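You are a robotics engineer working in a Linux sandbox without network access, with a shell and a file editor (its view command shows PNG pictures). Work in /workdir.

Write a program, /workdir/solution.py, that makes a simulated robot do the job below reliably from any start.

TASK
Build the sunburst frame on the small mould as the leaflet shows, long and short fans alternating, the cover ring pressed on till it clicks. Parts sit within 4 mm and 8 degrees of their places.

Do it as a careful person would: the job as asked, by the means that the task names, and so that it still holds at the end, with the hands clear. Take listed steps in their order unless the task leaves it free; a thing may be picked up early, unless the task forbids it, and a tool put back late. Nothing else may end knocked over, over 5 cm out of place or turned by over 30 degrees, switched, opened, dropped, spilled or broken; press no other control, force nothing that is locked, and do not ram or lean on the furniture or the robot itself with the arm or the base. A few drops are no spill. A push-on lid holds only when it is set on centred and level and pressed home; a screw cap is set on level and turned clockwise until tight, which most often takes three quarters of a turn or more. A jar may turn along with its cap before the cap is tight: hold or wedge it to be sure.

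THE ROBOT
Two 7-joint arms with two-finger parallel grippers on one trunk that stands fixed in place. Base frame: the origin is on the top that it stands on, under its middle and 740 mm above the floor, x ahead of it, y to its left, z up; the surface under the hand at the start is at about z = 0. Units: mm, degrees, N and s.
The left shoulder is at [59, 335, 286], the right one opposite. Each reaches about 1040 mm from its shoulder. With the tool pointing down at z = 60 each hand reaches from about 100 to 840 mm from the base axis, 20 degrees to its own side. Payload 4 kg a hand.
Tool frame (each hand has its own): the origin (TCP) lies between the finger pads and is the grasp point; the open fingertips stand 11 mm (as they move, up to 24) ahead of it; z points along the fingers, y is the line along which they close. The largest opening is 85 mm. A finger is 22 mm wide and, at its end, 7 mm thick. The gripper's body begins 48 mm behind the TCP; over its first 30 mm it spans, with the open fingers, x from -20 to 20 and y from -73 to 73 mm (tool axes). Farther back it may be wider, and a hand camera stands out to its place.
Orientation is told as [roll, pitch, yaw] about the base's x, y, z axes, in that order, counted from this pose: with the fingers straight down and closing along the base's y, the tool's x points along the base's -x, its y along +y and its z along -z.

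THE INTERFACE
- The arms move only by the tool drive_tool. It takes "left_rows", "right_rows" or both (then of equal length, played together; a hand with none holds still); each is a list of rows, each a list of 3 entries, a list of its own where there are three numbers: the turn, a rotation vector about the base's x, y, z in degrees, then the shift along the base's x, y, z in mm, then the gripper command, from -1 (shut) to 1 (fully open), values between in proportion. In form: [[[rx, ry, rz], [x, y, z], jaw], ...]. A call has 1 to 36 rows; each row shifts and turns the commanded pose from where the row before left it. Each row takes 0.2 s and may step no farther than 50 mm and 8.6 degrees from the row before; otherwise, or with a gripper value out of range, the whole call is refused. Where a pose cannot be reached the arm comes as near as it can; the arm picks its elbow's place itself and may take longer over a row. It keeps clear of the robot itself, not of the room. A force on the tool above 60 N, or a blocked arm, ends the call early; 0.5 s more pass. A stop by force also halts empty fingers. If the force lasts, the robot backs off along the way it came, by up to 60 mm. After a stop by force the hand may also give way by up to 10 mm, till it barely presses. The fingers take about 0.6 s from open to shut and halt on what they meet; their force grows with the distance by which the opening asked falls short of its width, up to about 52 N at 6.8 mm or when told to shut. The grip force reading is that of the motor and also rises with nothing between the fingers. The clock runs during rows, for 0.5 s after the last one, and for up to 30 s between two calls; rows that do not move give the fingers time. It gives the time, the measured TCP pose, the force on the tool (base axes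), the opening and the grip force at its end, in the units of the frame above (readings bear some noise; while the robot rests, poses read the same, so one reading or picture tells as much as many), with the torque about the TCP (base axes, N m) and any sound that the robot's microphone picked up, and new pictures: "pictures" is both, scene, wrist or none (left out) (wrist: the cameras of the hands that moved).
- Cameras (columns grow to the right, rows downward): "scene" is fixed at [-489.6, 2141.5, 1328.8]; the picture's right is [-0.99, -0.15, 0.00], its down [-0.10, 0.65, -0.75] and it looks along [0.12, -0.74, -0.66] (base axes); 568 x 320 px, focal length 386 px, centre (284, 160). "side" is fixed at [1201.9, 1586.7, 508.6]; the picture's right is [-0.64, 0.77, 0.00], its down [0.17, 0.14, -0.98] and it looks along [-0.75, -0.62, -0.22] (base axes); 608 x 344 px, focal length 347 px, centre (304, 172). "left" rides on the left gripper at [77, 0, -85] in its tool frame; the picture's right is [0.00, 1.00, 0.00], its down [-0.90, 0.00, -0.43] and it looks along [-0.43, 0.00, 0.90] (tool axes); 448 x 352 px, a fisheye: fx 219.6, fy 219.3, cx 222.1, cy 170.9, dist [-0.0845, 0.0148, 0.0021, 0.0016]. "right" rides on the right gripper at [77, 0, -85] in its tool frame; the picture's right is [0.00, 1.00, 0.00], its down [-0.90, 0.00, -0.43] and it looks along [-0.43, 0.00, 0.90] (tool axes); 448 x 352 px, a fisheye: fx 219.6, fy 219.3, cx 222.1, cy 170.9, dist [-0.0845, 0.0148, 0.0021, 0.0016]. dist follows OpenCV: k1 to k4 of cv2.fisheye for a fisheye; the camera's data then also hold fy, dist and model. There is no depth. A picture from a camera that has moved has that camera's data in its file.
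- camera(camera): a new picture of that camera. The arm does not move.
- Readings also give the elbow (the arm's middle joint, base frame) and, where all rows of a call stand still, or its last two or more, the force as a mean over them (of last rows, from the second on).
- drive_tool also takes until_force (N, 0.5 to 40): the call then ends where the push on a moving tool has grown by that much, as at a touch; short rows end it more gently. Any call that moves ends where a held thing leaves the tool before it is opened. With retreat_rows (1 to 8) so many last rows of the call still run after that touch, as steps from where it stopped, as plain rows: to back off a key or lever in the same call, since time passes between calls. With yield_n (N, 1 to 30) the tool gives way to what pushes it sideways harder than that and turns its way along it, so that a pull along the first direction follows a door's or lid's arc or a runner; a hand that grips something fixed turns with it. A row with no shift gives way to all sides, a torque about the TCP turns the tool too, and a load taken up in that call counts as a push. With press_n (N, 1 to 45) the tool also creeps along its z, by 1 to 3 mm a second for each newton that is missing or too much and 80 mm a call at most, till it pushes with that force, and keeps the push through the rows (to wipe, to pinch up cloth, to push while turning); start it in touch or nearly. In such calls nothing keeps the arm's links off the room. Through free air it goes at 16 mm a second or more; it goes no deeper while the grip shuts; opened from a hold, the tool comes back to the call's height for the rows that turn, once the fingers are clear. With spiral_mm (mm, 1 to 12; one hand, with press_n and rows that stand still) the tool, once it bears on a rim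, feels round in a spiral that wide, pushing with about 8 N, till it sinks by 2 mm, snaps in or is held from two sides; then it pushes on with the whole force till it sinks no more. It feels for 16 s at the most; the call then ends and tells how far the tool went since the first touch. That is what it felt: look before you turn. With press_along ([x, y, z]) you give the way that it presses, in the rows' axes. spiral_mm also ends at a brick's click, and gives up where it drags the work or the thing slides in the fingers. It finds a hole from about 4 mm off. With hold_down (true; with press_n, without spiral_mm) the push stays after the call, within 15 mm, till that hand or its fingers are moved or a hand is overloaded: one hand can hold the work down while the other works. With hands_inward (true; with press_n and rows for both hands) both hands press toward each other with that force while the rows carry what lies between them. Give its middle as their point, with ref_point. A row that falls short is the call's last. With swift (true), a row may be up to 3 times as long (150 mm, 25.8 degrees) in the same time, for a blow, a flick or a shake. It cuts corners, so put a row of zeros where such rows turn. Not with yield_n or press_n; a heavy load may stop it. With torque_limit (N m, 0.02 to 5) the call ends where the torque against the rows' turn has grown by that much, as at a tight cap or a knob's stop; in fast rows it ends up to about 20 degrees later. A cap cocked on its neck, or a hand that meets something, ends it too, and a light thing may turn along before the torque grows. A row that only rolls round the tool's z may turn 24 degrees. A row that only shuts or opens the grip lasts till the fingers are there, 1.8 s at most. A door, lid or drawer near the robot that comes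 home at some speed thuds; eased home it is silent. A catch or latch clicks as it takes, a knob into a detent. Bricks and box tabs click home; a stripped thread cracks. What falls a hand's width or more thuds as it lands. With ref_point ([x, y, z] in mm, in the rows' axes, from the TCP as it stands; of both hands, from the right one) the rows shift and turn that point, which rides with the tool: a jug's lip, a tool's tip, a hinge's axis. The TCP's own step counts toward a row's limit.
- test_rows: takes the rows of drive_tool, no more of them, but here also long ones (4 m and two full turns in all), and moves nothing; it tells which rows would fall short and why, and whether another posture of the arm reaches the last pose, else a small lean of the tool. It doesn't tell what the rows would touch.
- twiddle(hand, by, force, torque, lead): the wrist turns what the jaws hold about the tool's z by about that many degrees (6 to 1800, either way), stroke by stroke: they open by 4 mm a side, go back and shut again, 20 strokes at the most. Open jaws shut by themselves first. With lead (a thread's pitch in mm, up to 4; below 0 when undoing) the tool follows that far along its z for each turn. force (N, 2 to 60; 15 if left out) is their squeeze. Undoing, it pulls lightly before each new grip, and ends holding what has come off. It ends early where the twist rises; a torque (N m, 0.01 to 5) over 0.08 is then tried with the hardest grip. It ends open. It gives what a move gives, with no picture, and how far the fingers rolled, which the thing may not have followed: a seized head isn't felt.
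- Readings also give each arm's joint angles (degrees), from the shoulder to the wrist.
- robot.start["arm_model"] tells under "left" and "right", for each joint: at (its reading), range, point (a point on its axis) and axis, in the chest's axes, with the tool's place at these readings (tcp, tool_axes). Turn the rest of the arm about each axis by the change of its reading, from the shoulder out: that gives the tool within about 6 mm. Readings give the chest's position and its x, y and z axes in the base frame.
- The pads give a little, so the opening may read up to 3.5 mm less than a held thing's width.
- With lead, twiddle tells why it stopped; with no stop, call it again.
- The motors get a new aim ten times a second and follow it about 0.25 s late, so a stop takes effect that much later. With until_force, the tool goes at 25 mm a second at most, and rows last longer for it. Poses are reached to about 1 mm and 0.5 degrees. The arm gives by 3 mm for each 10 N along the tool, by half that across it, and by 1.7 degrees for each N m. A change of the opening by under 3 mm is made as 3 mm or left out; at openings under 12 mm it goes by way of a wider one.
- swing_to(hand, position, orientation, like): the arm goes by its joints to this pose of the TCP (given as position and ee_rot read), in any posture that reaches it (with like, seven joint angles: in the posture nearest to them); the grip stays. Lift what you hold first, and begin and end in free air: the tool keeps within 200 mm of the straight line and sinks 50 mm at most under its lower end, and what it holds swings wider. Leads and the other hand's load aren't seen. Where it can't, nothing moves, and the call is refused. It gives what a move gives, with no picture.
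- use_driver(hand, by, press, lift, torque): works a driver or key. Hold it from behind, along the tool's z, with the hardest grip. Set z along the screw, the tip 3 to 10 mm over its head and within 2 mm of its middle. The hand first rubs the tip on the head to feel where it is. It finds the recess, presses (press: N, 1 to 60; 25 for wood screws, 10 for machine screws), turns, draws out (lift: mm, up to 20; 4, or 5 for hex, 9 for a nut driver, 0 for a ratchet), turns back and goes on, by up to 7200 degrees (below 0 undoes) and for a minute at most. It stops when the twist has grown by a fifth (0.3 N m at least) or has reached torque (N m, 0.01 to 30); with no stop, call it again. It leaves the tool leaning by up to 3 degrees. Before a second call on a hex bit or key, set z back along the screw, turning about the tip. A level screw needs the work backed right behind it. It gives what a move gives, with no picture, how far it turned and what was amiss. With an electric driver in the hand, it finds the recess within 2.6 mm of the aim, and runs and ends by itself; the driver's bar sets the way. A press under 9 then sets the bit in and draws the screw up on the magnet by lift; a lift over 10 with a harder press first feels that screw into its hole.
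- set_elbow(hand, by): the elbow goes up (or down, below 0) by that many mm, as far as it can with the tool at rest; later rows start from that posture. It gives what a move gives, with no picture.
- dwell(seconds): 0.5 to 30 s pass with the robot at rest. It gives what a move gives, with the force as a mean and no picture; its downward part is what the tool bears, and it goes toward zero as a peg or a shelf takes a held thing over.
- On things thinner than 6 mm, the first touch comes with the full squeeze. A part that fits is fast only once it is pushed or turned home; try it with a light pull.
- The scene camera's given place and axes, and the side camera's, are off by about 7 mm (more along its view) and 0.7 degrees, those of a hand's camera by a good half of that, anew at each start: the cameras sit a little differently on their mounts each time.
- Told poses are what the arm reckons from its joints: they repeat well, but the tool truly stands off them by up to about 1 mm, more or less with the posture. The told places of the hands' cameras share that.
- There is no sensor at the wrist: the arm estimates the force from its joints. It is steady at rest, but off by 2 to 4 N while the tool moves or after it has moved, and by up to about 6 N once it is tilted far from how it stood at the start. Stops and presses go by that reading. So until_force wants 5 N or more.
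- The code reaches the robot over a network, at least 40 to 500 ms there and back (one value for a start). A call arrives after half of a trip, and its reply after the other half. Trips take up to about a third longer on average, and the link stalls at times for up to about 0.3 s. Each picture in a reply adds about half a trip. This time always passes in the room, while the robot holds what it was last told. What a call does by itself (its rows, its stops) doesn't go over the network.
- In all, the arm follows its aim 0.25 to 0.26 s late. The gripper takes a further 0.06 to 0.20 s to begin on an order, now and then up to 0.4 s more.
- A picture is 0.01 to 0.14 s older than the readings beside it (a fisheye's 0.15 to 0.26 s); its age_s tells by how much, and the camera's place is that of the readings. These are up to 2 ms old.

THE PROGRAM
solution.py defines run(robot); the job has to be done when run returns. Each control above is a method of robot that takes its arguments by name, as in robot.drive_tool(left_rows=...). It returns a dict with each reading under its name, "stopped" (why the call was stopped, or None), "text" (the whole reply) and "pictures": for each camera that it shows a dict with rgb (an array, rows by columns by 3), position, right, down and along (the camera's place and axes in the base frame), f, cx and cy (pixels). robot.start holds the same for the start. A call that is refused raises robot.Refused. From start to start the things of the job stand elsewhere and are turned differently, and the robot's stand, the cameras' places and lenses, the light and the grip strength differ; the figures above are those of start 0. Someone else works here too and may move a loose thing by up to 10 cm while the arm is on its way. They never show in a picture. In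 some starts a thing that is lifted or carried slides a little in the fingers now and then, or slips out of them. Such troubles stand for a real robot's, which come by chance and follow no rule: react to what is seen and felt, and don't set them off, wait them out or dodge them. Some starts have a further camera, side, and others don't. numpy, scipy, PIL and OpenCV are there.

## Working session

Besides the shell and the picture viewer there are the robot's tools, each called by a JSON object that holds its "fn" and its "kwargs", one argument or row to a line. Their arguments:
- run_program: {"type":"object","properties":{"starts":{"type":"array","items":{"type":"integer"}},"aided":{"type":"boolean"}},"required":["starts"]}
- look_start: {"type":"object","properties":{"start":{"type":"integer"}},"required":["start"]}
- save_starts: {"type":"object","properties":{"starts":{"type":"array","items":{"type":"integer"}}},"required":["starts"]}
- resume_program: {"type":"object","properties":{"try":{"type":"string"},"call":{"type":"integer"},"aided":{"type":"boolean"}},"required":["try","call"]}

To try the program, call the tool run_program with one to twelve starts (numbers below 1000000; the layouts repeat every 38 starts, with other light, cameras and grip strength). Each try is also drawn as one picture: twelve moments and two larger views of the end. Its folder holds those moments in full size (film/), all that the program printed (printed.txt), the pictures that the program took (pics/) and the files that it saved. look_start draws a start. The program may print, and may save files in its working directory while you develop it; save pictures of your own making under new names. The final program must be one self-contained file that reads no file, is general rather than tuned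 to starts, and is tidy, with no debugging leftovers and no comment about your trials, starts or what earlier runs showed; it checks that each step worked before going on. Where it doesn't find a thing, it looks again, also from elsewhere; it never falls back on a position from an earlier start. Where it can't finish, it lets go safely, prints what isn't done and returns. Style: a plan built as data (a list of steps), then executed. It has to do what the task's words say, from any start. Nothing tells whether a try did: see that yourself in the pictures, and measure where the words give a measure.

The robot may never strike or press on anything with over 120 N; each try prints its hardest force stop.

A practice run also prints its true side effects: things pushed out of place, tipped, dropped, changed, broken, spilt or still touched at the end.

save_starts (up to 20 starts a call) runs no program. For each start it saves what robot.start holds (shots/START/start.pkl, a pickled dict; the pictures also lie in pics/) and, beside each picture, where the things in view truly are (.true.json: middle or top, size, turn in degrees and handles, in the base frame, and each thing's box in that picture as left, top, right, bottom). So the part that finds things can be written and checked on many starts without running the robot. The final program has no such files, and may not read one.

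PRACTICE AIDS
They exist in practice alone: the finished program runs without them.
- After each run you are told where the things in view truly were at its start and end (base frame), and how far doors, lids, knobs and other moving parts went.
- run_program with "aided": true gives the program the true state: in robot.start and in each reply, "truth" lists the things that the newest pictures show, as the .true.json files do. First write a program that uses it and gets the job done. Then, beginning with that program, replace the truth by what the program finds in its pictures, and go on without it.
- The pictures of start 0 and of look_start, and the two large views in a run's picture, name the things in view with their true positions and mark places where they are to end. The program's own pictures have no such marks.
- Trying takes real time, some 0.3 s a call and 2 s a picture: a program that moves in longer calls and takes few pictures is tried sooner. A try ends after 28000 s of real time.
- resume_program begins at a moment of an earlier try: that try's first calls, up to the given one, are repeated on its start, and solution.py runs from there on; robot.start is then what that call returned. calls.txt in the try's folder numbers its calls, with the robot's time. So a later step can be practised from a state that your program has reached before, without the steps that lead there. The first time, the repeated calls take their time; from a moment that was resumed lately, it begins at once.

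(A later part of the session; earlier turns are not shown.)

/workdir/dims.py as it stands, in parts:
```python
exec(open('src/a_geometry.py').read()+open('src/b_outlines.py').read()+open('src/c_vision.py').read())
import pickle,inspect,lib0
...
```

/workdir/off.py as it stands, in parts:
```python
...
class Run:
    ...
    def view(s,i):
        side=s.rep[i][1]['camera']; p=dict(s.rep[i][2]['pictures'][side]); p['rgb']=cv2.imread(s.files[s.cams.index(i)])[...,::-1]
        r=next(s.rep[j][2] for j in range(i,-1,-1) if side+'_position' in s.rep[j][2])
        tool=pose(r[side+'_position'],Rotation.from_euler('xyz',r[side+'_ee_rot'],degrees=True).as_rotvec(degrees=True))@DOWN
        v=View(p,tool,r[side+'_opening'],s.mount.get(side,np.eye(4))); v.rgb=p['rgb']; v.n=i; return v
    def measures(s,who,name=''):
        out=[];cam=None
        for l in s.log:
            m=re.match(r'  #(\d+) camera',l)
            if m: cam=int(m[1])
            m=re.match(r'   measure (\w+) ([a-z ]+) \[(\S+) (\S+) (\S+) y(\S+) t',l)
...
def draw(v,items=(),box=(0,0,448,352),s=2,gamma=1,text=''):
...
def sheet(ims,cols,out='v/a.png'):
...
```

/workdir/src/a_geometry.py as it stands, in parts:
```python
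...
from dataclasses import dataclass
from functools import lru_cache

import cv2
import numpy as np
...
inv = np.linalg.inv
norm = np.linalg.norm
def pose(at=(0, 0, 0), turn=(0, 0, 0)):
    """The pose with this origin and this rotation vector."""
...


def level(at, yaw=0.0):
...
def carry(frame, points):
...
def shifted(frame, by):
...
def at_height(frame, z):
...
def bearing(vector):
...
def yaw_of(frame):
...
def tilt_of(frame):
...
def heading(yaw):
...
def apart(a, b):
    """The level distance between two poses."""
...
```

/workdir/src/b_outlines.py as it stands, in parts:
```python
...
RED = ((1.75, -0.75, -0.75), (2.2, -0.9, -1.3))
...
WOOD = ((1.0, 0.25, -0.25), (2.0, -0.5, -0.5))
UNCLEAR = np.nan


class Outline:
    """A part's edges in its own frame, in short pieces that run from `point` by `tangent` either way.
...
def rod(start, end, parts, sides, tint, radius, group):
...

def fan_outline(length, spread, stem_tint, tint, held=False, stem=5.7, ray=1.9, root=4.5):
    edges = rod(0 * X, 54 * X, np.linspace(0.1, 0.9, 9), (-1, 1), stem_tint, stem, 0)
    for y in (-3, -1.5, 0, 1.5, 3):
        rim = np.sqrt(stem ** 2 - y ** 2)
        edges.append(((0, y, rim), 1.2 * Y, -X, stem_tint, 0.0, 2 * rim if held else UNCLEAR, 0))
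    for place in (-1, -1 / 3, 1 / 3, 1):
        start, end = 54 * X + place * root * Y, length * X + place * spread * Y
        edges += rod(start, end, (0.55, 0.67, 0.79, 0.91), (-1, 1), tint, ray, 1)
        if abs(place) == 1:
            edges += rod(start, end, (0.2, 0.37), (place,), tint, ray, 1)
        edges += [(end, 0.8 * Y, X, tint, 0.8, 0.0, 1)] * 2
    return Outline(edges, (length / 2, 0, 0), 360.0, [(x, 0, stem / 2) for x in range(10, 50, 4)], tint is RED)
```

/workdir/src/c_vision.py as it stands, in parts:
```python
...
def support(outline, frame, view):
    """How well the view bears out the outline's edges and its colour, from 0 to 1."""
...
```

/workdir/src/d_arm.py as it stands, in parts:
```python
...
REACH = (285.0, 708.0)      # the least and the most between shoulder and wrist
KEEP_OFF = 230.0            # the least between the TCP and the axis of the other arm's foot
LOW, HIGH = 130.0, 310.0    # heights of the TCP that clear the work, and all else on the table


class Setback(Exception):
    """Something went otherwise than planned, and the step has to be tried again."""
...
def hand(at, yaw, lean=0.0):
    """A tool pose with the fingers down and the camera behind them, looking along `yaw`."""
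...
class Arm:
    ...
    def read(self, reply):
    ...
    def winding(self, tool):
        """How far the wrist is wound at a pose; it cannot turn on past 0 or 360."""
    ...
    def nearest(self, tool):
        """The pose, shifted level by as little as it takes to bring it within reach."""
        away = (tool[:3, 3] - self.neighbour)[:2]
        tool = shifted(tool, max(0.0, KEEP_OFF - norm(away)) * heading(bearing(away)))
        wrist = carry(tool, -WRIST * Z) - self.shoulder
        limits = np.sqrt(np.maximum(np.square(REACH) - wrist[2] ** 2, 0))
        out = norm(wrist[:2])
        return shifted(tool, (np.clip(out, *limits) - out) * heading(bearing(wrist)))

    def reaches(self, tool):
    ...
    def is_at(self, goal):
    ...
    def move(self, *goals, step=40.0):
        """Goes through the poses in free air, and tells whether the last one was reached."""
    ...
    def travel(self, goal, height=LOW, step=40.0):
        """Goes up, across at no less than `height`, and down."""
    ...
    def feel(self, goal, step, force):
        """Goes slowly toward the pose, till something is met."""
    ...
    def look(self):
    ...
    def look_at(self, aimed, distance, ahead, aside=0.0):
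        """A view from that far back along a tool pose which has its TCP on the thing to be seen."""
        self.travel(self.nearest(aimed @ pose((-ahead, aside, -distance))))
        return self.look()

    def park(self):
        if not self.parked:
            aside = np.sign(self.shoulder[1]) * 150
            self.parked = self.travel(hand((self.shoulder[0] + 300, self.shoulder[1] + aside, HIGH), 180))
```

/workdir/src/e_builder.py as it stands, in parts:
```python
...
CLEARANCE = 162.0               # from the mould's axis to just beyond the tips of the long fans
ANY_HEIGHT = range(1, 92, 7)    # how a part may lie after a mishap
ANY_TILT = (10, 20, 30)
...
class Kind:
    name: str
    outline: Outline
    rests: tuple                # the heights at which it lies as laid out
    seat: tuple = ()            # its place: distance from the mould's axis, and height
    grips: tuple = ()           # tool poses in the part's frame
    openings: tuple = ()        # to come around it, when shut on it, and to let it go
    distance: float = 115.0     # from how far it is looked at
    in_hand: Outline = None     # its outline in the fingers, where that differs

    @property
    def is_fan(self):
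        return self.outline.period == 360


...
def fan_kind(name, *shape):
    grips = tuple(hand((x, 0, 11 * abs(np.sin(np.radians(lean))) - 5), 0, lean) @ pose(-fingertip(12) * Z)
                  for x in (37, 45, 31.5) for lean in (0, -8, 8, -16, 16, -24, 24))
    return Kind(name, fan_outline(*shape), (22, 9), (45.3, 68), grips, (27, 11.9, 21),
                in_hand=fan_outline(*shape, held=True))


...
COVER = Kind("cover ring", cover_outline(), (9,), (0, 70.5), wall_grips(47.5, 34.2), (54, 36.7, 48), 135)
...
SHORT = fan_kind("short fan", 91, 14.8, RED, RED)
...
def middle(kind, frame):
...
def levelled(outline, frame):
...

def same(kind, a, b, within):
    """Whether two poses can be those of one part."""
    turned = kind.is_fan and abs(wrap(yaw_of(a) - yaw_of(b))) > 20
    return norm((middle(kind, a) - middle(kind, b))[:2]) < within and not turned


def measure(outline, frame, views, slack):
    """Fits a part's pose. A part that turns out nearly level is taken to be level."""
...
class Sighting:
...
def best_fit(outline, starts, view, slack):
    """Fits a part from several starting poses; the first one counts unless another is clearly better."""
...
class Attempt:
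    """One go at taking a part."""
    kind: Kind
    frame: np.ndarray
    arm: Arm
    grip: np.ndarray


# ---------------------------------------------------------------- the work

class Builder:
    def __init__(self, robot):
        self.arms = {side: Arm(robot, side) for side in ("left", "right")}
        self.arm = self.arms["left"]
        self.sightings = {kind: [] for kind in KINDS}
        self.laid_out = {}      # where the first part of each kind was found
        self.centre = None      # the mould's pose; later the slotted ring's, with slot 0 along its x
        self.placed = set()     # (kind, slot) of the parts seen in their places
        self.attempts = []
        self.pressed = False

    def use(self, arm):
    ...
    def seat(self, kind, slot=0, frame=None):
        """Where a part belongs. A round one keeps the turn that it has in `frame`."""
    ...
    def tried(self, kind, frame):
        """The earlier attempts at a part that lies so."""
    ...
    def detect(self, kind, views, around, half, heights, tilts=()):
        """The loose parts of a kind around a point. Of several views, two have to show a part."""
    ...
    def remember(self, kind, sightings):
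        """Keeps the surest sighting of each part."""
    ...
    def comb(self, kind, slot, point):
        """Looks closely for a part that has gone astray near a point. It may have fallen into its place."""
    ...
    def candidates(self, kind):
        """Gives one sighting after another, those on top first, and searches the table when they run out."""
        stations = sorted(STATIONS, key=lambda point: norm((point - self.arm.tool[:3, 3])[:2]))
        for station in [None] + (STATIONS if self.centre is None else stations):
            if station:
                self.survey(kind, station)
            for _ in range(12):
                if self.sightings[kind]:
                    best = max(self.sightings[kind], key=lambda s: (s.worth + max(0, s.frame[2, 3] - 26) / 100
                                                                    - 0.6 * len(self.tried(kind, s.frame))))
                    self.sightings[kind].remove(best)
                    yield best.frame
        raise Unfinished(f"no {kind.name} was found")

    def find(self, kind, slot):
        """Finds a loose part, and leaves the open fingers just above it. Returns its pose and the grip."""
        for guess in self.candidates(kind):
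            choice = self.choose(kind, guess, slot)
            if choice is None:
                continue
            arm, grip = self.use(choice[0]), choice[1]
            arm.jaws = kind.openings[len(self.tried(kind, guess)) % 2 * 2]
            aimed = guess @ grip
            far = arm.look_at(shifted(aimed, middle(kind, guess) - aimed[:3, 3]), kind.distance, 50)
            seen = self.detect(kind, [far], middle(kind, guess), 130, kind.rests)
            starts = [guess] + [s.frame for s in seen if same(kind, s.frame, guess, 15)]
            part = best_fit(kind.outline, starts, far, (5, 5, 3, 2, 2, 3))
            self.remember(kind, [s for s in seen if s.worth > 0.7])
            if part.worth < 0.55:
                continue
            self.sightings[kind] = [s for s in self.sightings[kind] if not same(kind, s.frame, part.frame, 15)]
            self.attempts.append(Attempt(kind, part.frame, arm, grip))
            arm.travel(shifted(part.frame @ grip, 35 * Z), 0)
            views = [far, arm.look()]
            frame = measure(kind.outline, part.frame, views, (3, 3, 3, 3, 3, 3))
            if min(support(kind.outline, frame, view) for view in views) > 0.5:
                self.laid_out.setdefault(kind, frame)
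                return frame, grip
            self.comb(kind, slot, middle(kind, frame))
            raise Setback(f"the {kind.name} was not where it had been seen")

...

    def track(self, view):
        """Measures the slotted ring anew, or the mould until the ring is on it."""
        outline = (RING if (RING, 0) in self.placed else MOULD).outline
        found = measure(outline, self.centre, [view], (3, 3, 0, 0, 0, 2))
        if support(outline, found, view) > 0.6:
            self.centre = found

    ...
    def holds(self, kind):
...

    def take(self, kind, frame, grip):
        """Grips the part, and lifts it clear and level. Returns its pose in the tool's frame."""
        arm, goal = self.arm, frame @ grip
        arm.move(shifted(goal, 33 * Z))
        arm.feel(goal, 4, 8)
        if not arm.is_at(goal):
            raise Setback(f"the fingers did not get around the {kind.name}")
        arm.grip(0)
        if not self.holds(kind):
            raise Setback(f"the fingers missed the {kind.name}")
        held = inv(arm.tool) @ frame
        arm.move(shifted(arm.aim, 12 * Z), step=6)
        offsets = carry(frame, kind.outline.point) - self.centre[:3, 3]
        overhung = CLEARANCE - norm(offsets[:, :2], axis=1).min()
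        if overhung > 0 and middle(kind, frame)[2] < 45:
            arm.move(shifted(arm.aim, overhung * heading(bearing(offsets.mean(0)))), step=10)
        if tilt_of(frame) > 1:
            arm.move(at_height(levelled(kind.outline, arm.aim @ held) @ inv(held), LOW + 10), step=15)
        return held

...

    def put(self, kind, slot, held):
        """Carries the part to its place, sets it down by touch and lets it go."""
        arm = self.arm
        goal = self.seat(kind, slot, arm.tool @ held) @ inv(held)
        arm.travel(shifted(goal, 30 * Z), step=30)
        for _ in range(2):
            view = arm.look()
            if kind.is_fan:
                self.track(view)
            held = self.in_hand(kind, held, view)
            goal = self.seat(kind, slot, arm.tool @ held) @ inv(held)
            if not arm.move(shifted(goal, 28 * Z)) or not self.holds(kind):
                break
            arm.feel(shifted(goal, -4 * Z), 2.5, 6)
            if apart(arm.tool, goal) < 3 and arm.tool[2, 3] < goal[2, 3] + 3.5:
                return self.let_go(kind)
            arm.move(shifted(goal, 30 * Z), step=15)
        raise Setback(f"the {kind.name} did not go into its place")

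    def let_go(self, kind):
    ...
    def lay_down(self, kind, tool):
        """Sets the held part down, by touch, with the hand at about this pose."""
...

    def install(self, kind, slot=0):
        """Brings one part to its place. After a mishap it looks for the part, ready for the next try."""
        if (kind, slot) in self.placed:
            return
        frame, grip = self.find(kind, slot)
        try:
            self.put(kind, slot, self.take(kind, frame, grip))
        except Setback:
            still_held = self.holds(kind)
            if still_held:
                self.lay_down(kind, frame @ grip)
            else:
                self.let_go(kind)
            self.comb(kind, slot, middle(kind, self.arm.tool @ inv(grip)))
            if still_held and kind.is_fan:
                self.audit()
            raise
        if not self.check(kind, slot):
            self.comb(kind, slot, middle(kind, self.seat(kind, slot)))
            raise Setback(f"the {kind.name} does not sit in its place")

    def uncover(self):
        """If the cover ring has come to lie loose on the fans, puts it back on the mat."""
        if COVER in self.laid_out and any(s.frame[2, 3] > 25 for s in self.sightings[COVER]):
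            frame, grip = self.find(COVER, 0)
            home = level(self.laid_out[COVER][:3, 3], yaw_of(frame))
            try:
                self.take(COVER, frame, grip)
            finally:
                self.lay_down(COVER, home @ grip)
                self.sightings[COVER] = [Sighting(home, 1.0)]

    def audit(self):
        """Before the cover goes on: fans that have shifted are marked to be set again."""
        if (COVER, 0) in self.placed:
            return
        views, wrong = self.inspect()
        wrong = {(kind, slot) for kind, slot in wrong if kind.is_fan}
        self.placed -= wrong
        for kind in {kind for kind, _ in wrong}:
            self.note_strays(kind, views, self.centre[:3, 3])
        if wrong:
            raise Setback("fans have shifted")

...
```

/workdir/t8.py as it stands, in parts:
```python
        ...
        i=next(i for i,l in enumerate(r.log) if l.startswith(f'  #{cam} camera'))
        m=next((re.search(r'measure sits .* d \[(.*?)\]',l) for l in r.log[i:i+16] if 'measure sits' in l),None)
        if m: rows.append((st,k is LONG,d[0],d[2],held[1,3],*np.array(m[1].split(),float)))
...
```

```bash
cd /workdir && for s in 66 45 38 3 31; do echo == $s; tac runs/012_start$s/log.txt | awk '/^inspect/{exit} {print}' | tac | grep "measure sits" | sed 's/measure sits //' | cut -c1-150 | awk '{print}' | sort | head -20; done | cut -c1-140 | grep -v "long fan" | head -60
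```

```text
== 66
   cover ring [476.1 24.8 69.4 y133.6 t0.0] d [-0.  -0.3 -1.1] [ 0.  0. -0.] sup 0.98 0.98 0.98 0.98
   hoop [477.1 23.4 54.5 y133.6 t0.0] d [-1.7 -0.   0.5] [ 0.  0. -0.] sup 0.72 0.78 0.72 0.84
   short fan [433.8 9.5 67.5 y-156.5 t0.0] d [-0.7  0.8 -0.5] [0.  0.  2.4] sup 0.73 0.73 0.73 0.00
   short fan [434.4 44.3 66.7 y158.1 t0.0] d [ 0.5  0.4 -1.3] [0. 0. 2.] sup 0.66 0.73 0.70 0.00
   short fan [457.5 -17.0 65.9 y-116.3 t0.0] d [ 0.1 -1.9 -2.1] [ 0.   0.  -2.4] sup 0.00 0.69 0.65 0.71
   short fan [460.6 66.6 66.6 y111.2 t0.0] d [-0.6 -0.8 -1.4] [0.  0.  0.1] sup 0.66 0.73 0.00 0.70
   short fan [491.5 -17.5 67.0 y-66.8 t0.0] d [-0.4  1.1 -1. ] [0.  0.  2.1] sup 0.00 0.66 0.73 0.59
   short fan [494.8 65.7 66.5 y65.8 t0.0] d [-0.  -0.9 -1.5] [ 0.   0.  -0.3] sup 0.73 0.73 0.00 0.73
   short fan [518.8 6.2 66.8 y-24.9 t0.0] d [ 1.5 -0.3 -1.2] [ 0.  0. -1.] sup 0.73 0.00 0.73 0.66
   short fan [518.9 41.4 67.2 y20.4 t0.0] d [ 0.9 -0.4 -0.8] [ 0.   0.  -0.8] sup 0.73 0.00 0.65 0.73
== 45
   cover ring [554.2 -20.5 69.7 y88.0 t0.0] d [ 0.7  0.1 -0.8] [ 0.  0. -0.] sup 0.95 0.98 0.98 0.93
   hoop [554.0 -20.7 55.5 y88.0 t0.0] d [0.6 0.3 1.5] [0. 0. 0.] sup 0.67 0.77 0.69 0.78
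   short fan [510.5 -36.0 67.3 y-157.8 t0.0] d [ 0.9 -0.2 -0.7] [0.  0.  1.7] sup 0.65 0.50 0.68 0.00
   short fan [513.3 -2.6 67.4 y156.7 t0.0] d [-0.3  0.9 -0.6] [0.  0.  1.1] sup 0.65 0.53 0.59 0.00
   short fan [535.1 -62.3 68.5 y-114.8 t0.0] d [ 0.1 -0.7  0.5] [ 0.   0.  -0.3] sup 0.00 0.73 0.73 0.71
   short fan [539.1 21.0 68.3 y110.8 t0.0] d [-0.4 -0.3  0.3] [0.  0.  0.3] sup 0.70 0.65 0.00 0.33
   short fan [569.4 -62.3 68.1 y-68.9 t0.0] d [-1.5  0.2  0.1] [0.  0.  0.6] sup 0.00 0.35 0.45 0.44
   short fan [572.2 18.8 68.6 y65.1 t0.0] d [-1.5  0.   0.6] [ 0.   0.  -0.4] sup 0.64 0.29 0.00 0.50
   short fan [595.9 -40.2 66.9 y-23.8 t0.0] d [ 0.3  0.6 -1.1] [0.  0.  0.7] sup 0.56 0.00 0.68 0.73
   short fan [596.0 -5.3 68.0 y21.1 t0.0] d [-0.7  0.8  0. ] [0.  0.  0.6] sup 0.57 0.00 0.41 0.73
== 38
   cover ring [455.1 -68.2 70.3 y86.7 t0.0] d [ 1.1  0.6 -0.2] [ 0.  0. -0.] sup 0.97 0.98 0.98 0.98
   hoop [454.8 -69.1 55.1 y86.7 t0.0] d [0.2 0.9 1.1] [ 0.  0. -0.] sup 0.69 0.67 0.75 0.79
   short fan [413.6 -82.1 68.2 y-160.2 t0.0] d [-1.4 -1.3  0.2] [0.  0.  0.6] sup 0.18 0.30 0.50 0.00
   short fan [415.7 -49.0 68.8 y154.6 t0.0] d [-0.4 -0.5  0.8] [0.  0.  0.4] sup 0.17 0.33 0.39 0.00
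   short fan [436.4 -106.8 68.8 y-115.4 t0.0] d [-3.1 -0.8  0.8] [0.  0.  0.4] sup 0.00 0.00 0.36 0.23
   short fan [440.1 -26.5 68.0 y108.6 t0.0] d [0.2 0.1 0. ] [ 0.   0.  -0.6] sup 0.38 0.57 0.00 0.27
   short fan [470.4 -111.7 69.0 y-70.5 t0.0] d [-0.4  0.1  1. ] [0.  0.  0.2] sup 0.00 0.45 0.40 0.58
   short fan [473.4 -29.1 69.0 y63.3 t0.0] d [-1.4  0.8  1. ] [ 0.  0. -1.] sup 0.26 0.41 0.00 0.16
   short fan [497.2 -52.8 68.0 y17.5 t0.0] d [-0.7  0.5  0. ] [ 0.   0.  -1.7] sup 0.63 0.00 0.00 0.38
   short fan [498.5 -88.2 67.3 y-28.1 t0.0] d [ 1.5 -0.2 -0.7] [ 0.   0.  -2.3] sup 0.73 0.00 0.65 0.54
== 3
   cover ring [554.9 29.8 69.6 y89.3 t0.0] d [ 0.8  0.4 -0.9] [0. 0. 0.] sup 0.96 0.98 0.95 0.93
   hoop [557.1 29.6 55.2 y89.3 t0.0] d [ 0.7 -1.8  1.2] [0. 0. 0.] sup 0.66 0.70 0.72 0.73
   short fan [511.2 13.0 67.0 y-157.4 t0.0] d [ 1.6 -0.9 -1. ] [0.  0.  0.8] sup 0.67 0.49 0.73 0.00
   short fan [513.1 46.2 66.4 y156.0 t0.0] d [ 0.3  0.2 -1.6] [ 0.   0.  -0.8] sup 0.48 0.44 0.57 0.00
   short fan [537.2 -11.7 66.3 y-112.7 t0.0] d [-0.8 -0.2 -1.7] [0.  0.  0.5] sup 0.00 0.66 0.60 0.57
   short fan [538.2 71.2 66.8 y112.5 t0.0] d [ 0.3  0.7 -1.2] [0.  0.  0.7] sup 0.58 0.60 0.00 0.51
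   short fan [571.0 -12.1 66.9 y-65.7 t0.0] d [-1.4  1.3 -1.1] [0.  0.  2.5] sup 0.00 0.51 0.73 0.45
   short fan [573.4 74.3 66.2 y64.7 t0.0] d [ 3.4 -0.4 -1.8] [ 0.   0.  -2.1] sup 0.73 0.73 0.00 0.73
   short fan [598.5 47.7 67.1 y21.1 t0.0] d [ 1.7  0.8 -0.9] [ 0.   0.  -0.7] sup 0.73 0.00 0.73 0.73
   short fan [598.7 10.9 66.9 y-22.0 t0.0] d [ 1.7  1.5 -1.1] [0.  0.  1.2] sup 0.73 0.00 0.73 0.73
== 31
   cover ring [504.1 -21.0 69.4 y92.0 t0.0] d [ 0.2  0.2 -1.1] [0. 0. 0.] sup 0.96 0.98 0.98 0.98
   hoop [503.8 -18.4 55.7 y92.0 t0.0] d [2.9 0.4 1.7] [0. 0. 0.] sup 0.80 0.78 0.83 0.77
   short fan [459.8 -4.1 68.4 y160.8 t0.0] d [2.4 0.6 0.4] [0.  0.  1.3] sup 0.73 0.70 0.73 0.00
   short fan [462.0 -40.1 67.3 y-156.6 t0.0] d [ 1.1 -1.2 -0.7] [ 0.   0.  -1.1] sup 0.73 0.72 0.73 0.00
   short fan [484.6 21.8 67.7 y113.0 t0.0] d [ 2.1 -1.1 -0.3] [ 0.   0.  -1.5] sup 0.66 0.73 0.00 0.73
   short fan [488.1 -63.9 68.1 y-111.6 t0.0] d [ 0.3 -1.1  0.1] [ 0.  0. -1.] sup 0.00 0.73 0.57 0.52
   short fan [520.0 21.2 67.5 y69.5 t0.0] d [-0.1  0.2 -0.5] [ 0.  0. -0.] sup 0.69 0.46 0.00 0.59
   short fan [522.0 -62.0 68.3 y-65.4 t0.0] d [-0.9 -0.7  0.3] [0.  0.  0.1] sup 0.00 0.25 0.24 0.21
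   short fan [545.8 -2.6 67.1 y23.7 t0.0] d [ 0.2 -0.9 -0.9] [ 0.   0.  -0.8] sup 0.67 0.00 0.51 0.71
   short fan [548.3 -37.6 67.8 y-22.5 t0.0] d [ 1.6 -1.5 -0.2] [ 0.  0. -2.] sup 0.73 0.00 0.73 0.30
```

```bash
cd /workdir && cat > t12.py <<'E'
from off import *
ims=[]
for st in (45,3):
    r=Run(12,st); c=r.cams[-4:]
    ms=[m for m in r.measures('sits') if m[0]==c[-1]]
    for i in c[:2]:
        v=r.view(i); ims.append(draw(v,[(k.outline,f) for _,k,f in ms if k is SHORT],(64,0,384,280),2,0.8,str(st)))
sheet(ims,2)
E
python3 t12.py
```

```text
(no output)
```

View /workdir/v/a.png

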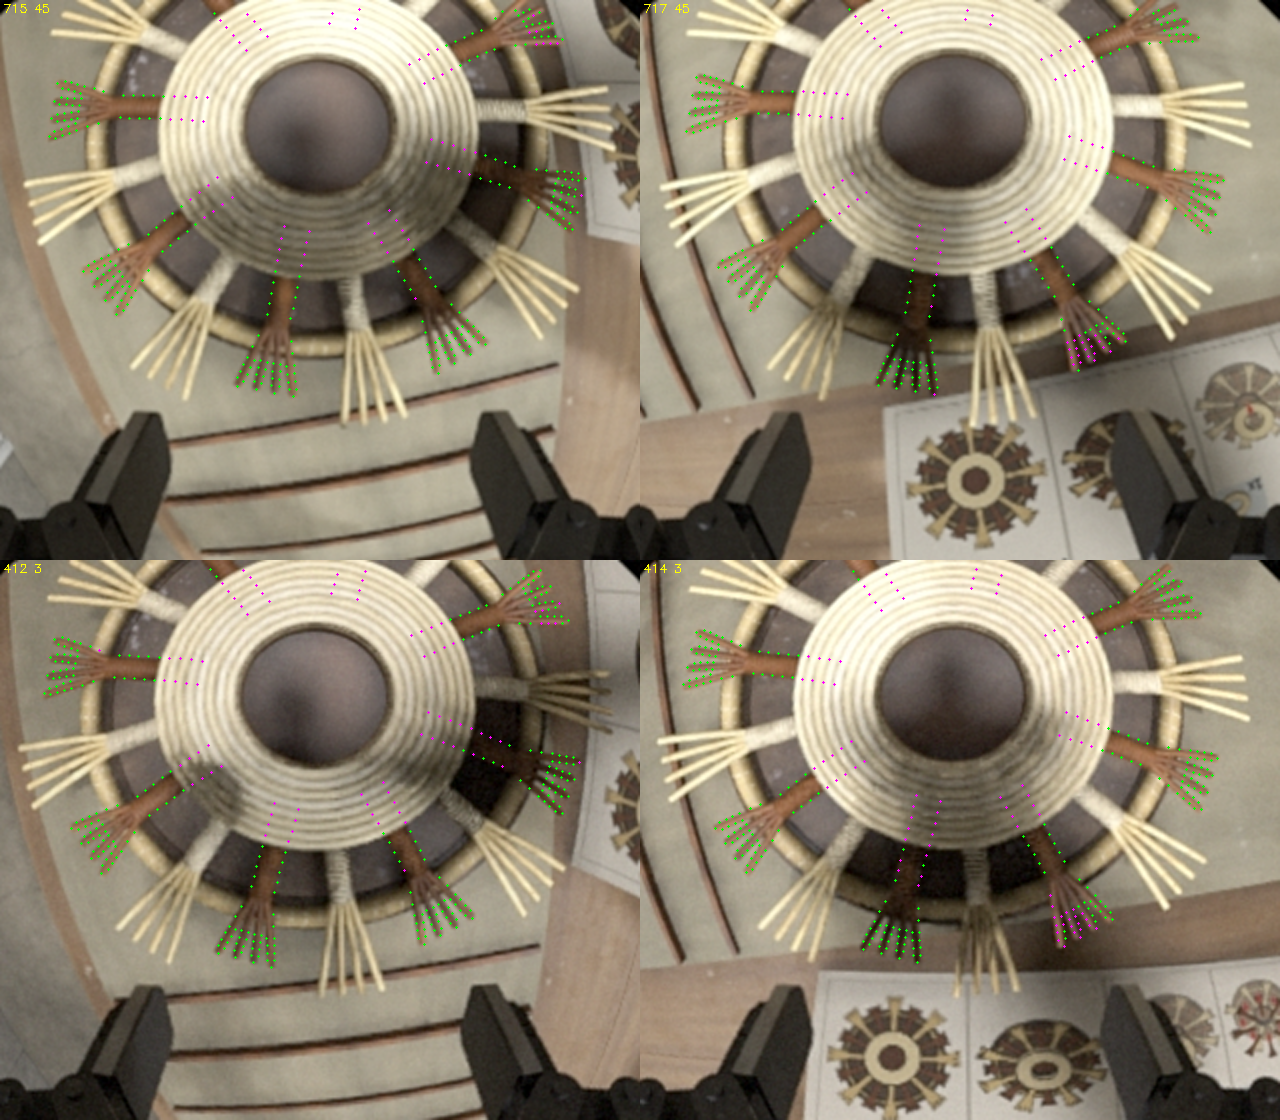

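```bash
cd /workdir && cat > t13.py <<'E'
from off import *
import sys
for st in (66,42,45,10,13,38,3,26,31):
    r=Run(12,st); n=0
    for i,(name,kw,rep) in enumerate(r.rep):
        if name=='drive_tool' and 'short' in rep['text']:
            side='left' if 'left_rows' in kw else 'right'
            m=re.search(r'[^\n]*short[^\n]*',rep['text'])
            n+=1
            if n<4: print(st,i,side,rep[side+'_position'],rep[side+'_joint angles'],m[0][:200])
    print(st,n)
E
python3 t13.py; grep -n "^press" -A14 runs/012_start3/log.txt | cut -c1-200; grep -n "press_n" runs/012_start*/log.txt | cut -c1-200
```

```text
66 0
42 0
45 648 right [400.6, 328.2, 105.1] [62.7, 78.6, -13.4, 3.9, 14.6, 94.4, -31.2] right hand out of reach, approached as far as the arm can: row 5 (row 5: joint 4 at its end (1 is at the shoulder); short by 7.0 mm and 1.0 degrees)
45 1
10 0
13 0
38 0
3 0
26 490 right [389.4, 332.4, 107.3] [64.6, 79.2, -17.7, 2.3, 20.9, 95.6, 39.1] right hand out of reach, approached as far as the arm can: row 5 (row 5: joint 4 at its end (1 is at the shoulder); short by 4.0 mm and 1.0 degrees)
26 500 right [473.1, 202.9, 130.2] [52.3, 78.1, -43.5, 2.6, 44.4, 108.4, -50.1] right hand out of reach, approached as far as the arm can: row 17 (row 17: joint 4 at its end (1 is at the shoulder); short by 13.0 mm and 8.0 degrees)
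26 608 right [530.5, -46.5, 162.6] [175.3, -69.7, 88.5, 78.8, 70.5, 95.0, -0.6] right hand out of reach, approached as far as the arm can: row 8 (row 8: joint 1 at its end (1 is at the shoulder); short by 15.0 mm and 6.0 degrees)
26 26
31 0
runs/012_start3/log.txt:685:  #406 t805 r n10 press_n=15 [555.7, 29.3, 101.1] [0.0, 0.1, -157.5] Fz 14.8 op 85.5  
runs/012_start3/log.txt:686:  #407 t808 r n10 press_n=25 [555.9, 30.0, 101.0] [0.0, 0.2, -157.5] Fz 26.0 op 85.5  
runs/012_start3/log.txt:687:  #408 t810 r n10 press_n=35 [556.2, 31.1, 100.3] [0.0, 0.4, -157.8] Fz 35.0 op 86.1  
runs/012_start3/log.txt:688:  #409 t813 r n10 press_n=45 [555.9, 31.8, 99.6] [0.5, 0.5, -157.7] Fz 44.9 op 86.5  {'heard': 'snap'}
runs/012_start31/log.txt:934:  #544 t954 r n10 press_n=15 [504.5, -20.8, 100.6] [0.0, 0.2, -157.3] Fz 15.1 op 85.7  
runs/012_start31/log.txt:935:  #545 t957 r n10 press_n=25 [504.6, -20.2, 100.0] [0.0, 0.4, -157.3] Fz 24.7 op 85.7  
runs/012_start31/log.txt:936:  #546 t960 r n10 press_n=35 [504.5, -19.9, 99.1] [0.2, 0.4, -157.2] Fz 36.1 op 86.0  {'heard': 'snap'}
runs/012_start38/log.txt:973:  #546 t1022 r n10 press_n=15 [456.3, -68.7, 99.8] [-0.1, 0.0, -157.3] Fz 15.1 op 85.6  
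runs/012_start38/log.txt:974:  #547 t1025 r n10 press_n=25 [455.9, -68.9, 98.8] [-0.1, 0.0, -157.3] Fz 25.4 op 85.6  {'heard': 'snap'}
runs/012_start45/log.txt:1256:  #711 t1499 r n10 press_n=15 [554.6, -20.6, 99.9] [0.1, 0.1, -157.8] Fz 15.6 op 85.4  
runs/012_start45/log.txt:1257:  #712 t1502 r n10 press_n=25 [554.1, -19.6, 98.3] [0.3, 0.3, -157.6] Fz 25.4 op 86.2  {'heard': 'snap'}
runs/012_start66/log.txt:964:  #559 t942 r n10 press_n=15 [476.1, 24.9, 100.0] [0.0, 0.1, -179.9] Fz 14.9 op 85.6  
runs/012_start66/log.txt:965:  #560 t945 r n10 press_n=25 [476.8, 26.2, 99.9] [0.2, 0.3, -179.8] Fz 25.3 op 86.1  
runs/012_start66/log.txt:966:  #561 t947 r n10 press_n=35 [477.0, 27.8, 99.1] [0.1, 0.5, -179.7] Fz 34.7 op 86.4  
runs/012_start66/log.txt:967:  #562 t950 r n10 press_n=45 [476.8, 27.9, 98.4] [0.7, 0.5, -179.8] Fz 45.5 op 86.4  {'heard': 'snap'}
```

```bash
cd /workdir && rm -rf src_old2 && cp -r src src_old2 && python3 - <<'E'
import re
def sub(path, old, new, count=1):
    s=open(path).read(); assert s.count(old)>=1, (path, old); 
    if count==1: assert s.count(old)==1, (path, old, s.count(old))
    open(path,'w').write(s.replace(old,new))
A,B,C,D,E_='src/a_geometry.py','src/b_outlines.py','src/c_vision.py','src/d_arm.py','src/e_builder.py'

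# ---- outlines
sub(B,'''def fan_outline(length, spread, stem_tint, tint, held=False, stem=5.7, ray=1.9, root=4.5):
    edges = rod(0 * X, 54 * X, np.linspace(0.1, 0.9, 9), (-1, 1), stem_tint, stem, 0)
    for y in (-3, -1.5, 0, 1.5, 3):
        rim = np.sqrt(stem ** 2 - y ** 2)
        edges.append(((0, y, rim), 1.2 * Y, -X, stem_tint, 0.0, 2 * rim if held else UNCLEAR, 0))
''','''def fan_outline(length, spread, stem_tint, tint, held=False, hidden=0, ray=1.9, root=4.5):
    """A fan with its butt at the origin and its rays along x, but for a `hidden` length of its stem."""
    edges = rod(0 * X, 54 * X, np.linspace(0.1, 0.9, 9), (-1, 1), stem_tint, STEM, 0)
    for y in (-3, -1.5, 0, 1.5, 3):
        rim = np.sqrt(STEM ** 2 - y ** 2)
        edges.append(((0, y, rim), 1.2 * Y, -X, stem_tint, 0.0, 2 * rim if held else UNCLEAR, 0))
''')
sub(B,'''    return Outline(edges, (length / 2, 0, 0), 360.0, [(x, 0, stem / 2) for x in range(10, 50, 4)], tint is RED)
''','''    core = [(x, 0, STEM / 2) for x in range(max(10, hidden), 50, 4)]
    return Outline([edge for edge in edges if edge[0][0] >= hidden], (length / 2, 0, 0), 360.0, core, tint is RED)
''')
sub(B,'''UNCLEAR = np.nan
''','''UNCLEAR = np.nan
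STEM = 5.7      # the radius of a fan's stem
''')

# ---- arm
sub(D,'''KEEP_OFF = 230.0            # the least between the TCP and the axis of the other arm's foot
LOW, HIGH = 130.0, 310.0    # heights of the TCP that clear the work, and all else on the table
''','''UPPER_ARM = 421.0
FOLD = 350.0                # a wrist nearer than this to the top of the upright upper arm flips the shoulder
KEEP_OFF = 230.0            # the least between the TCP and the axis of the other arm's foot
LOW, HIGH = 130.0, 310.0    # heights of the TCP that clear the work, and all else on the table
AT_EASE = [-30, 15, 0, 95, 0, 74, 30]   # joint angles with room to move every way
''')
sub(D,'''        limits = np.sqrt(np.maximum(np.square(REACH) - wrist[2] ** 2, 0))
        out = norm(wrist[:2])
        return shifted(tool, (np.clip(out, *limits) - out) * heading(bearing(wrist)))
''','''        least, most = np.square(REACH) - wrist[2] ** 2
        limits = np.sqrt([max(least, FOLD ** 2 - (wrist[2] - UPPER_ARM) ** 2, 0), most])
        out = norm(wrist[:2])
        return shifted(tool, (np.clip(out, *limits) - out) * heading(bearing(wrist)))
''')
sub(D,'''        self.travel(self.nearest(aimed @ pose((-ahead, aside, -distance))))
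        return self.look()
''','''        goal = self.nearest(aimed @ pose((-ahead, aside, -distance)))
        if not self.travel(goal):
            self.park()
            self.travel(goal)
        return self.look()
''')
s=open(D).read(); s=s[:s.index('    def park(self):')]+'''    def park(self):
        """Takes the hand up and out of the way, and the arm into an easy posture."""
        if self.parked:
            return
        goal = hand((self.shoulder[0] + 330, self.shoulder[1] + np.sign(self.shoulder[1]) * 220, HIGH + 50), 180)
        self.move(self.nearest(at_height(self.aim, goal[2, 3])))
        try:
            self.read(self.robot.swing_to(hand=self.side, position=goal[:3, 3].tolist(), orientation=[0, 0, 180],
                                          like=AT_EASE))
            self.aim = self.tool
        except self.robot.Refused:
            self.move(goal)
        self.parked = self.is_at(goal)


'''
open(D,'w').write(s)

# ---- builder
sub(E_,'''    in_hand: Outline = None     # its outline in the fingers, where that differs
''','''    in_hand: Outline = None     # its outlines in the fingers and under the cover ring, where those differ
    covered: Outline = None
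''')
sub(E_,'''11 * abs(np.sin(np.radians(lean))) - 5), 0, lean)''','''11 * abs(np.sin(np.radians(lean))) - 6.5), 0, lean)''')
sub(E_,'''grips, (27, 11.9, 21),
                in_hand=fan_outline(*shape, held=True))''','''grips, (24, 11.9, 19),
                in_hand=fan_outline(*shape, held=True), covered=fan_outline(*shape, hidden=26))''')
sub(E_,'''def same(kind, a, b, within):''','''def is_askew(kind, frame):
    """Whether this is a fan that does not lie level on the rack."""
    return kind.is_fan and (abs(middle(kind, frame)[2] - kind.rests[0]) > 4 or tilt_of(frame) > 4)


def as_gripped(kind, frame):
    """A fan's round stem is gripped from above however it is rolled, and lies no lower than the table."""
    if not kind.is_fan:
        return frame
    frame = level(frame[:3, 3], yaw_of(frame)) @ pose(turn=-np.degrees(np.arcsin(frame[2, 0])) * Y)
    return shifted(frame, max(0, STEM - middle(kind, frame)[2]) * Z)


def same(kind, a, b, within):''')
sub(E_,'''    arm: Arm
    grip: np.ndarray

''','''    arm: Arm
    grip: np.ndarray
    by_rack: bool       # a fan that lies askew is first laid on the rack, and then taken from there

    @property
    def tool(self):
        return as_gripped(self.kind, self.frame) @ self.grip

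''')
sub(E_,'''        self.centre = None      # the mould's''','''        self.vacant = {}        # a free place on the rack for each kind of fan
        self.centre = None      # the mould's''')
sub(E_,'''                    best = max(self.sightings[kind], key=lambda s: (s.worth + max(0, s.frame[2, 3] - 26) / 100
                                                                    - 0.6 * len(self.tried(kind, s.frame))))
''','''                    best = max(self.sightings[kind], key=lambda s: (
                        s.worth + np.interp(s.frame[2, 3], (9, 20, 26, 90), (-0.4, 0, 0, 0.6))
                        - 0.6 * len(self.tried(kind, s.frame))))
''')
s=open(E_).read()
i,j=s.index('    def find(self, kind, slot):'),s.index('    def track(self, view):')
s=s[:i]+'''    def size_up(self, attempt):
        """Looks at a part from above; at a fan that lies askew also from both sides. Gives the views too."""
        kind, guess, arm = attempt.kind, attempt.frame, self.use(attempt.arm)
        aimed = shifted(attempt.tool, middle(kind, guess) - attempt.tool[:3, 3])
        views = [arm.look_at(aimed, kind.distance, 50)]
        seen = self.detect(kind, views, middle(kind, guess), 130, kind.rests)
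        starts = [guess] + [s.frame for s in seen if same(kind, s.frame, guess, 15)]
        part = best_fit(kind.outline, starts, views[0], (5, 5, 3, 2, 2, 3))
        self.remember(kind, [s for s in seen if s.worth > 0.7])
        if part.worth > 0.45 and is_askew(kind, part.frame):
            views += [arm.look_at(aimed, kind.distance, 50, aside) for aside in (-60, 60)]
            seen = self.detect(kind, views, middle(kind, part.frame), 40, ANY_HEIGHT, ANY_TILT)
            part = max((s for s in seen if same(kind, s.frame, part.frame, 20)), key=lambda s: s.worth, default=part)
        return part, views

    def find(self, kind, slot):
        """Finds a loose part, and leaves the open fingers just above it."""
        for guess in self.candidates(kind):
            attempt = self.choose(kind, guess, slot)
            if attempt is None:
                continue
            attempt.arm.jaws = kind.openings[0]
            part, views = self.size_up(attempt)
            attempt = self.choose(kind, part.frame, slot)
            if part.worth < 0.55 or attempt is None:
                continue
            self.sightings[kind] = [s for s in self.sightings[kind] if not same(kind, s.frame, part.frame, 15)]
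            arm = self.use(attempt.arm)
            cramped = is_askew(kind, part.frame) or len(self.tried(kind, part.frame)) % 2
            arm.jaws = kind.openings[2 if cramped else 0]
            self.attempts.append(attempt)
            arm.travel(shifted(attempt.tool, 35 * Z), 0)
            views.append(arm.look())
            attempt.frame = measure(kind.outline, part.frame, views, (3, 3, 3, 3, 3, 3))
            supports = [support(kind.outline, attempt.frame, view) for view in views]
            if min(supports[-1], max(supports[:-1])) > 0.5:
                self.laid_out.setdefault(kind, attempt.frame)
                return attempt
            self.comb(kind, slot, middle(kind, attempt.frame))
            raise Setback(f"the {kind.name} was not where it had been seen")

    def choose(self, kind, frame, slot):
        """The arm and the grip that best serve both to take the part and to set it down."""
        targets = {False: self.seat(kind, slot, frame)}
        if is_askew(kind, frame) and kind in self.vacant:
            targets[True] = self.vacant[kind]
        costs = {}
        for arm, grip, by_rack in product(self.arms.values(), kind.grips, targets):
            attempt = Attempt(kind, frame, arm, grip, by_rack)
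            take, put = attempt.tool, targets[by_rack] @ grip
            if not all(arm.reaches(tool) for tool in (take, shifted(take, 35 * Z), put, shifted(put, 30 * Z))):
                continue
            cost = (tilt_of(take) + tilt_of(put)) / 8 + (arm is not self.arm) - 10 * by_rack
            for old in self.tried(kind, frame):
                nearby = norm(carry(grip, 23 * Z) - carry(old.grip, 23 * Z)) < (4 if kind.is_fan else 45)
                cost += 2 * nearby + 0.4 * (old.arm is arm)
            if kind.is_fan:
                cost += abs(carry(grip, 23 * Z)[0] - 37) / 20 + norm(take[:3, 3] - arm.shoulder) / 1000
            else:
                cost += sum(((arm.winding(tool) - 180) / 70) ** 2 - norm(tool[:2, 3]) / 150
                            + norm(tool[:3, 3] - arm.shoulder) / 300 for tool in (take, put))
                cost += max(0, 280 - apart(take, self.centre)) / 25
            costs[attempt] = cost
        return min(costs, key=costs.get, default=None)

'''+s[j:]
i,j=s.index('    def take(self, kind, frame, grip):'),s.index('    def put(self, kind, slot, held):')
s=s[:i]+'''    def reach_around(self, attempt):
        """Lowers the open fingers around the part. For a fan that lies close to something it feels along
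        the stem for room; failing that, it nudges the fan away from the edge of the mat."""
        arm, (along, across, _, origin) = self.arm, attempt.frame[:3].T
        for shift in (0, -9, -18, -26) if attempt.by_rack else (0,):
            goal = shifted(attempt.tool, shift * along)
            arm.move(*([shifted(arm.aim, 20 * Z)] if shift else []), shifted(goal, 33 * Z))
            arm.feel(goal, 4, 8)
            if arm.is_at(goal):
                return
        if attempt.by_rack and origin[2] < 12:
            away = heading(bearing(across * (across @ (origin - self.centre[:3, 3]))))
            arm.move(shifted(arm.aim, Z))
            arm.feel(shifted(arm.aim, 16 * away), 4, 8)
        raise Setback(f"the fingers did not get around the {attempt.kind.name}")

    def take(self, attempt):
        """Grips the part, and lifts it clear and level. Returns its pose in the tool's frame."""
        arm, kind, frame = self.arm, attempt.kind, as_gripped(attempt.kind, attempt.frame)
        self.reach_around(attempt)
        arm.grip(0)
        if not self.holds(kind):
            raise Setback(f"the fingers missed the {kind.name}")
        held = inv(arm.tool) @ frame
        arm.move(shifted(arm.aim, 12 * Z), step=6)
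        offsets = carry(frame, kind.outline.point) - self.centre[:3, 3]
        overhung = CLEARANCE - norm(offsets[:, :2], axis=1).min()
        if overhung > 0 and middle(kind, frame)[2] < 45:
            arm.move(shifted(arm.aim, overhung * heading(bearing(offsets.mean(0)))), step=10)
        if tilt_of(frame) > 1:
            arm.move(at_height(levelled(kind.outline, arm.aim @ held) @ inv(held), LOW + 10), step=15)
        return held

    def in_hand(self, kind, held, view):
        """Measures anew how the part lies in the fingers, where it may have slid. The fingers hide
        so much of a fan that only a clear slide along its stem counts."""
        expected, outline = view.tool @ held, kind.in_hand or kind.outline
        if kind.is_fan:
            part = best_fit(outline, [expected], view, (3, 0.1, 0.5, 0, 1, 0.1))
            clear = apart(part.frame, expected) > 2.5 and part.worth > support(outline, expected, view) + 0.2
        else:
            part, clear = best_fit(outline, [expected, shifted(expected, -6 * Z)], view, (2, 2, 2, 1, 1, 2)), True
        return inv(view.tool) @ part.frame if clear and part.worth > 0.55 else held

'''+s[j:]
i,j=s.index('    def install(self, kind, slot=0):'),s.index('    def audit(self):')
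s=s[:i]+'''    def install(self, kind, slot=0):
        """Brings one part to its place. After a mishap it looks for the part, ready for the next try."""
        if (kind, slot) in self.placed:
            return
        attempt, still_held = self.find(kind, slot), False
        try:
            held = self.take(attempt)
            if attempt.by_rack:
                self.lay_down(kind, self.vacant.pop(kind) @ inv(held))
            else:
                self.put(kind, slot, held)
        except Setback:
            still_held = self.holds(kind)
            if still_held:
                self.lay_down(kind, attempt.tool)
            else:
                self.let_go(kind)
            self.comb(kind, slot, middle(kind, self.arm.tool @ inv(attempt.grip)))
            if still_held and kind.is_fan:
                self.audit()
            raise
        finally:
            pass

    def uncover(self):
        """If the cover ring has come to lie loose on the fans, puts it back on the mat."""
        if COVER in self.laid_out and any(s.frame[2, 3] > 25 for s in self.sightings[COVER]):
            attempt = self.find(COVER, 0)
            home = level(self.laid_out[COVER][:3, 3], yaw_of(attempt.frame))
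            try:
                self.take(attempt)
            finally:
                self.lay_down(COVER, home @ attempt.grip)
                self.sightings[COVER] = [Sighting(home, 1.0)]

'''+s[j:]
open(E_,'w').write(s)
sub(A,'from functools import lru_cache\n','from functools import lru_cache\nfrom itertools import product\n')
E
grep -n "def install" -A30 src/e_builder.py | head -5
```

```text
445:    def install(self, kind, slot=0):
446-        """Brings one part to its place. After a mishap it looks for the part, ready for the next try."""
447-        if (kind, slot) in self.placed:
448-            return
449-        attempt, still_held = self.find(kind, slot), False
```

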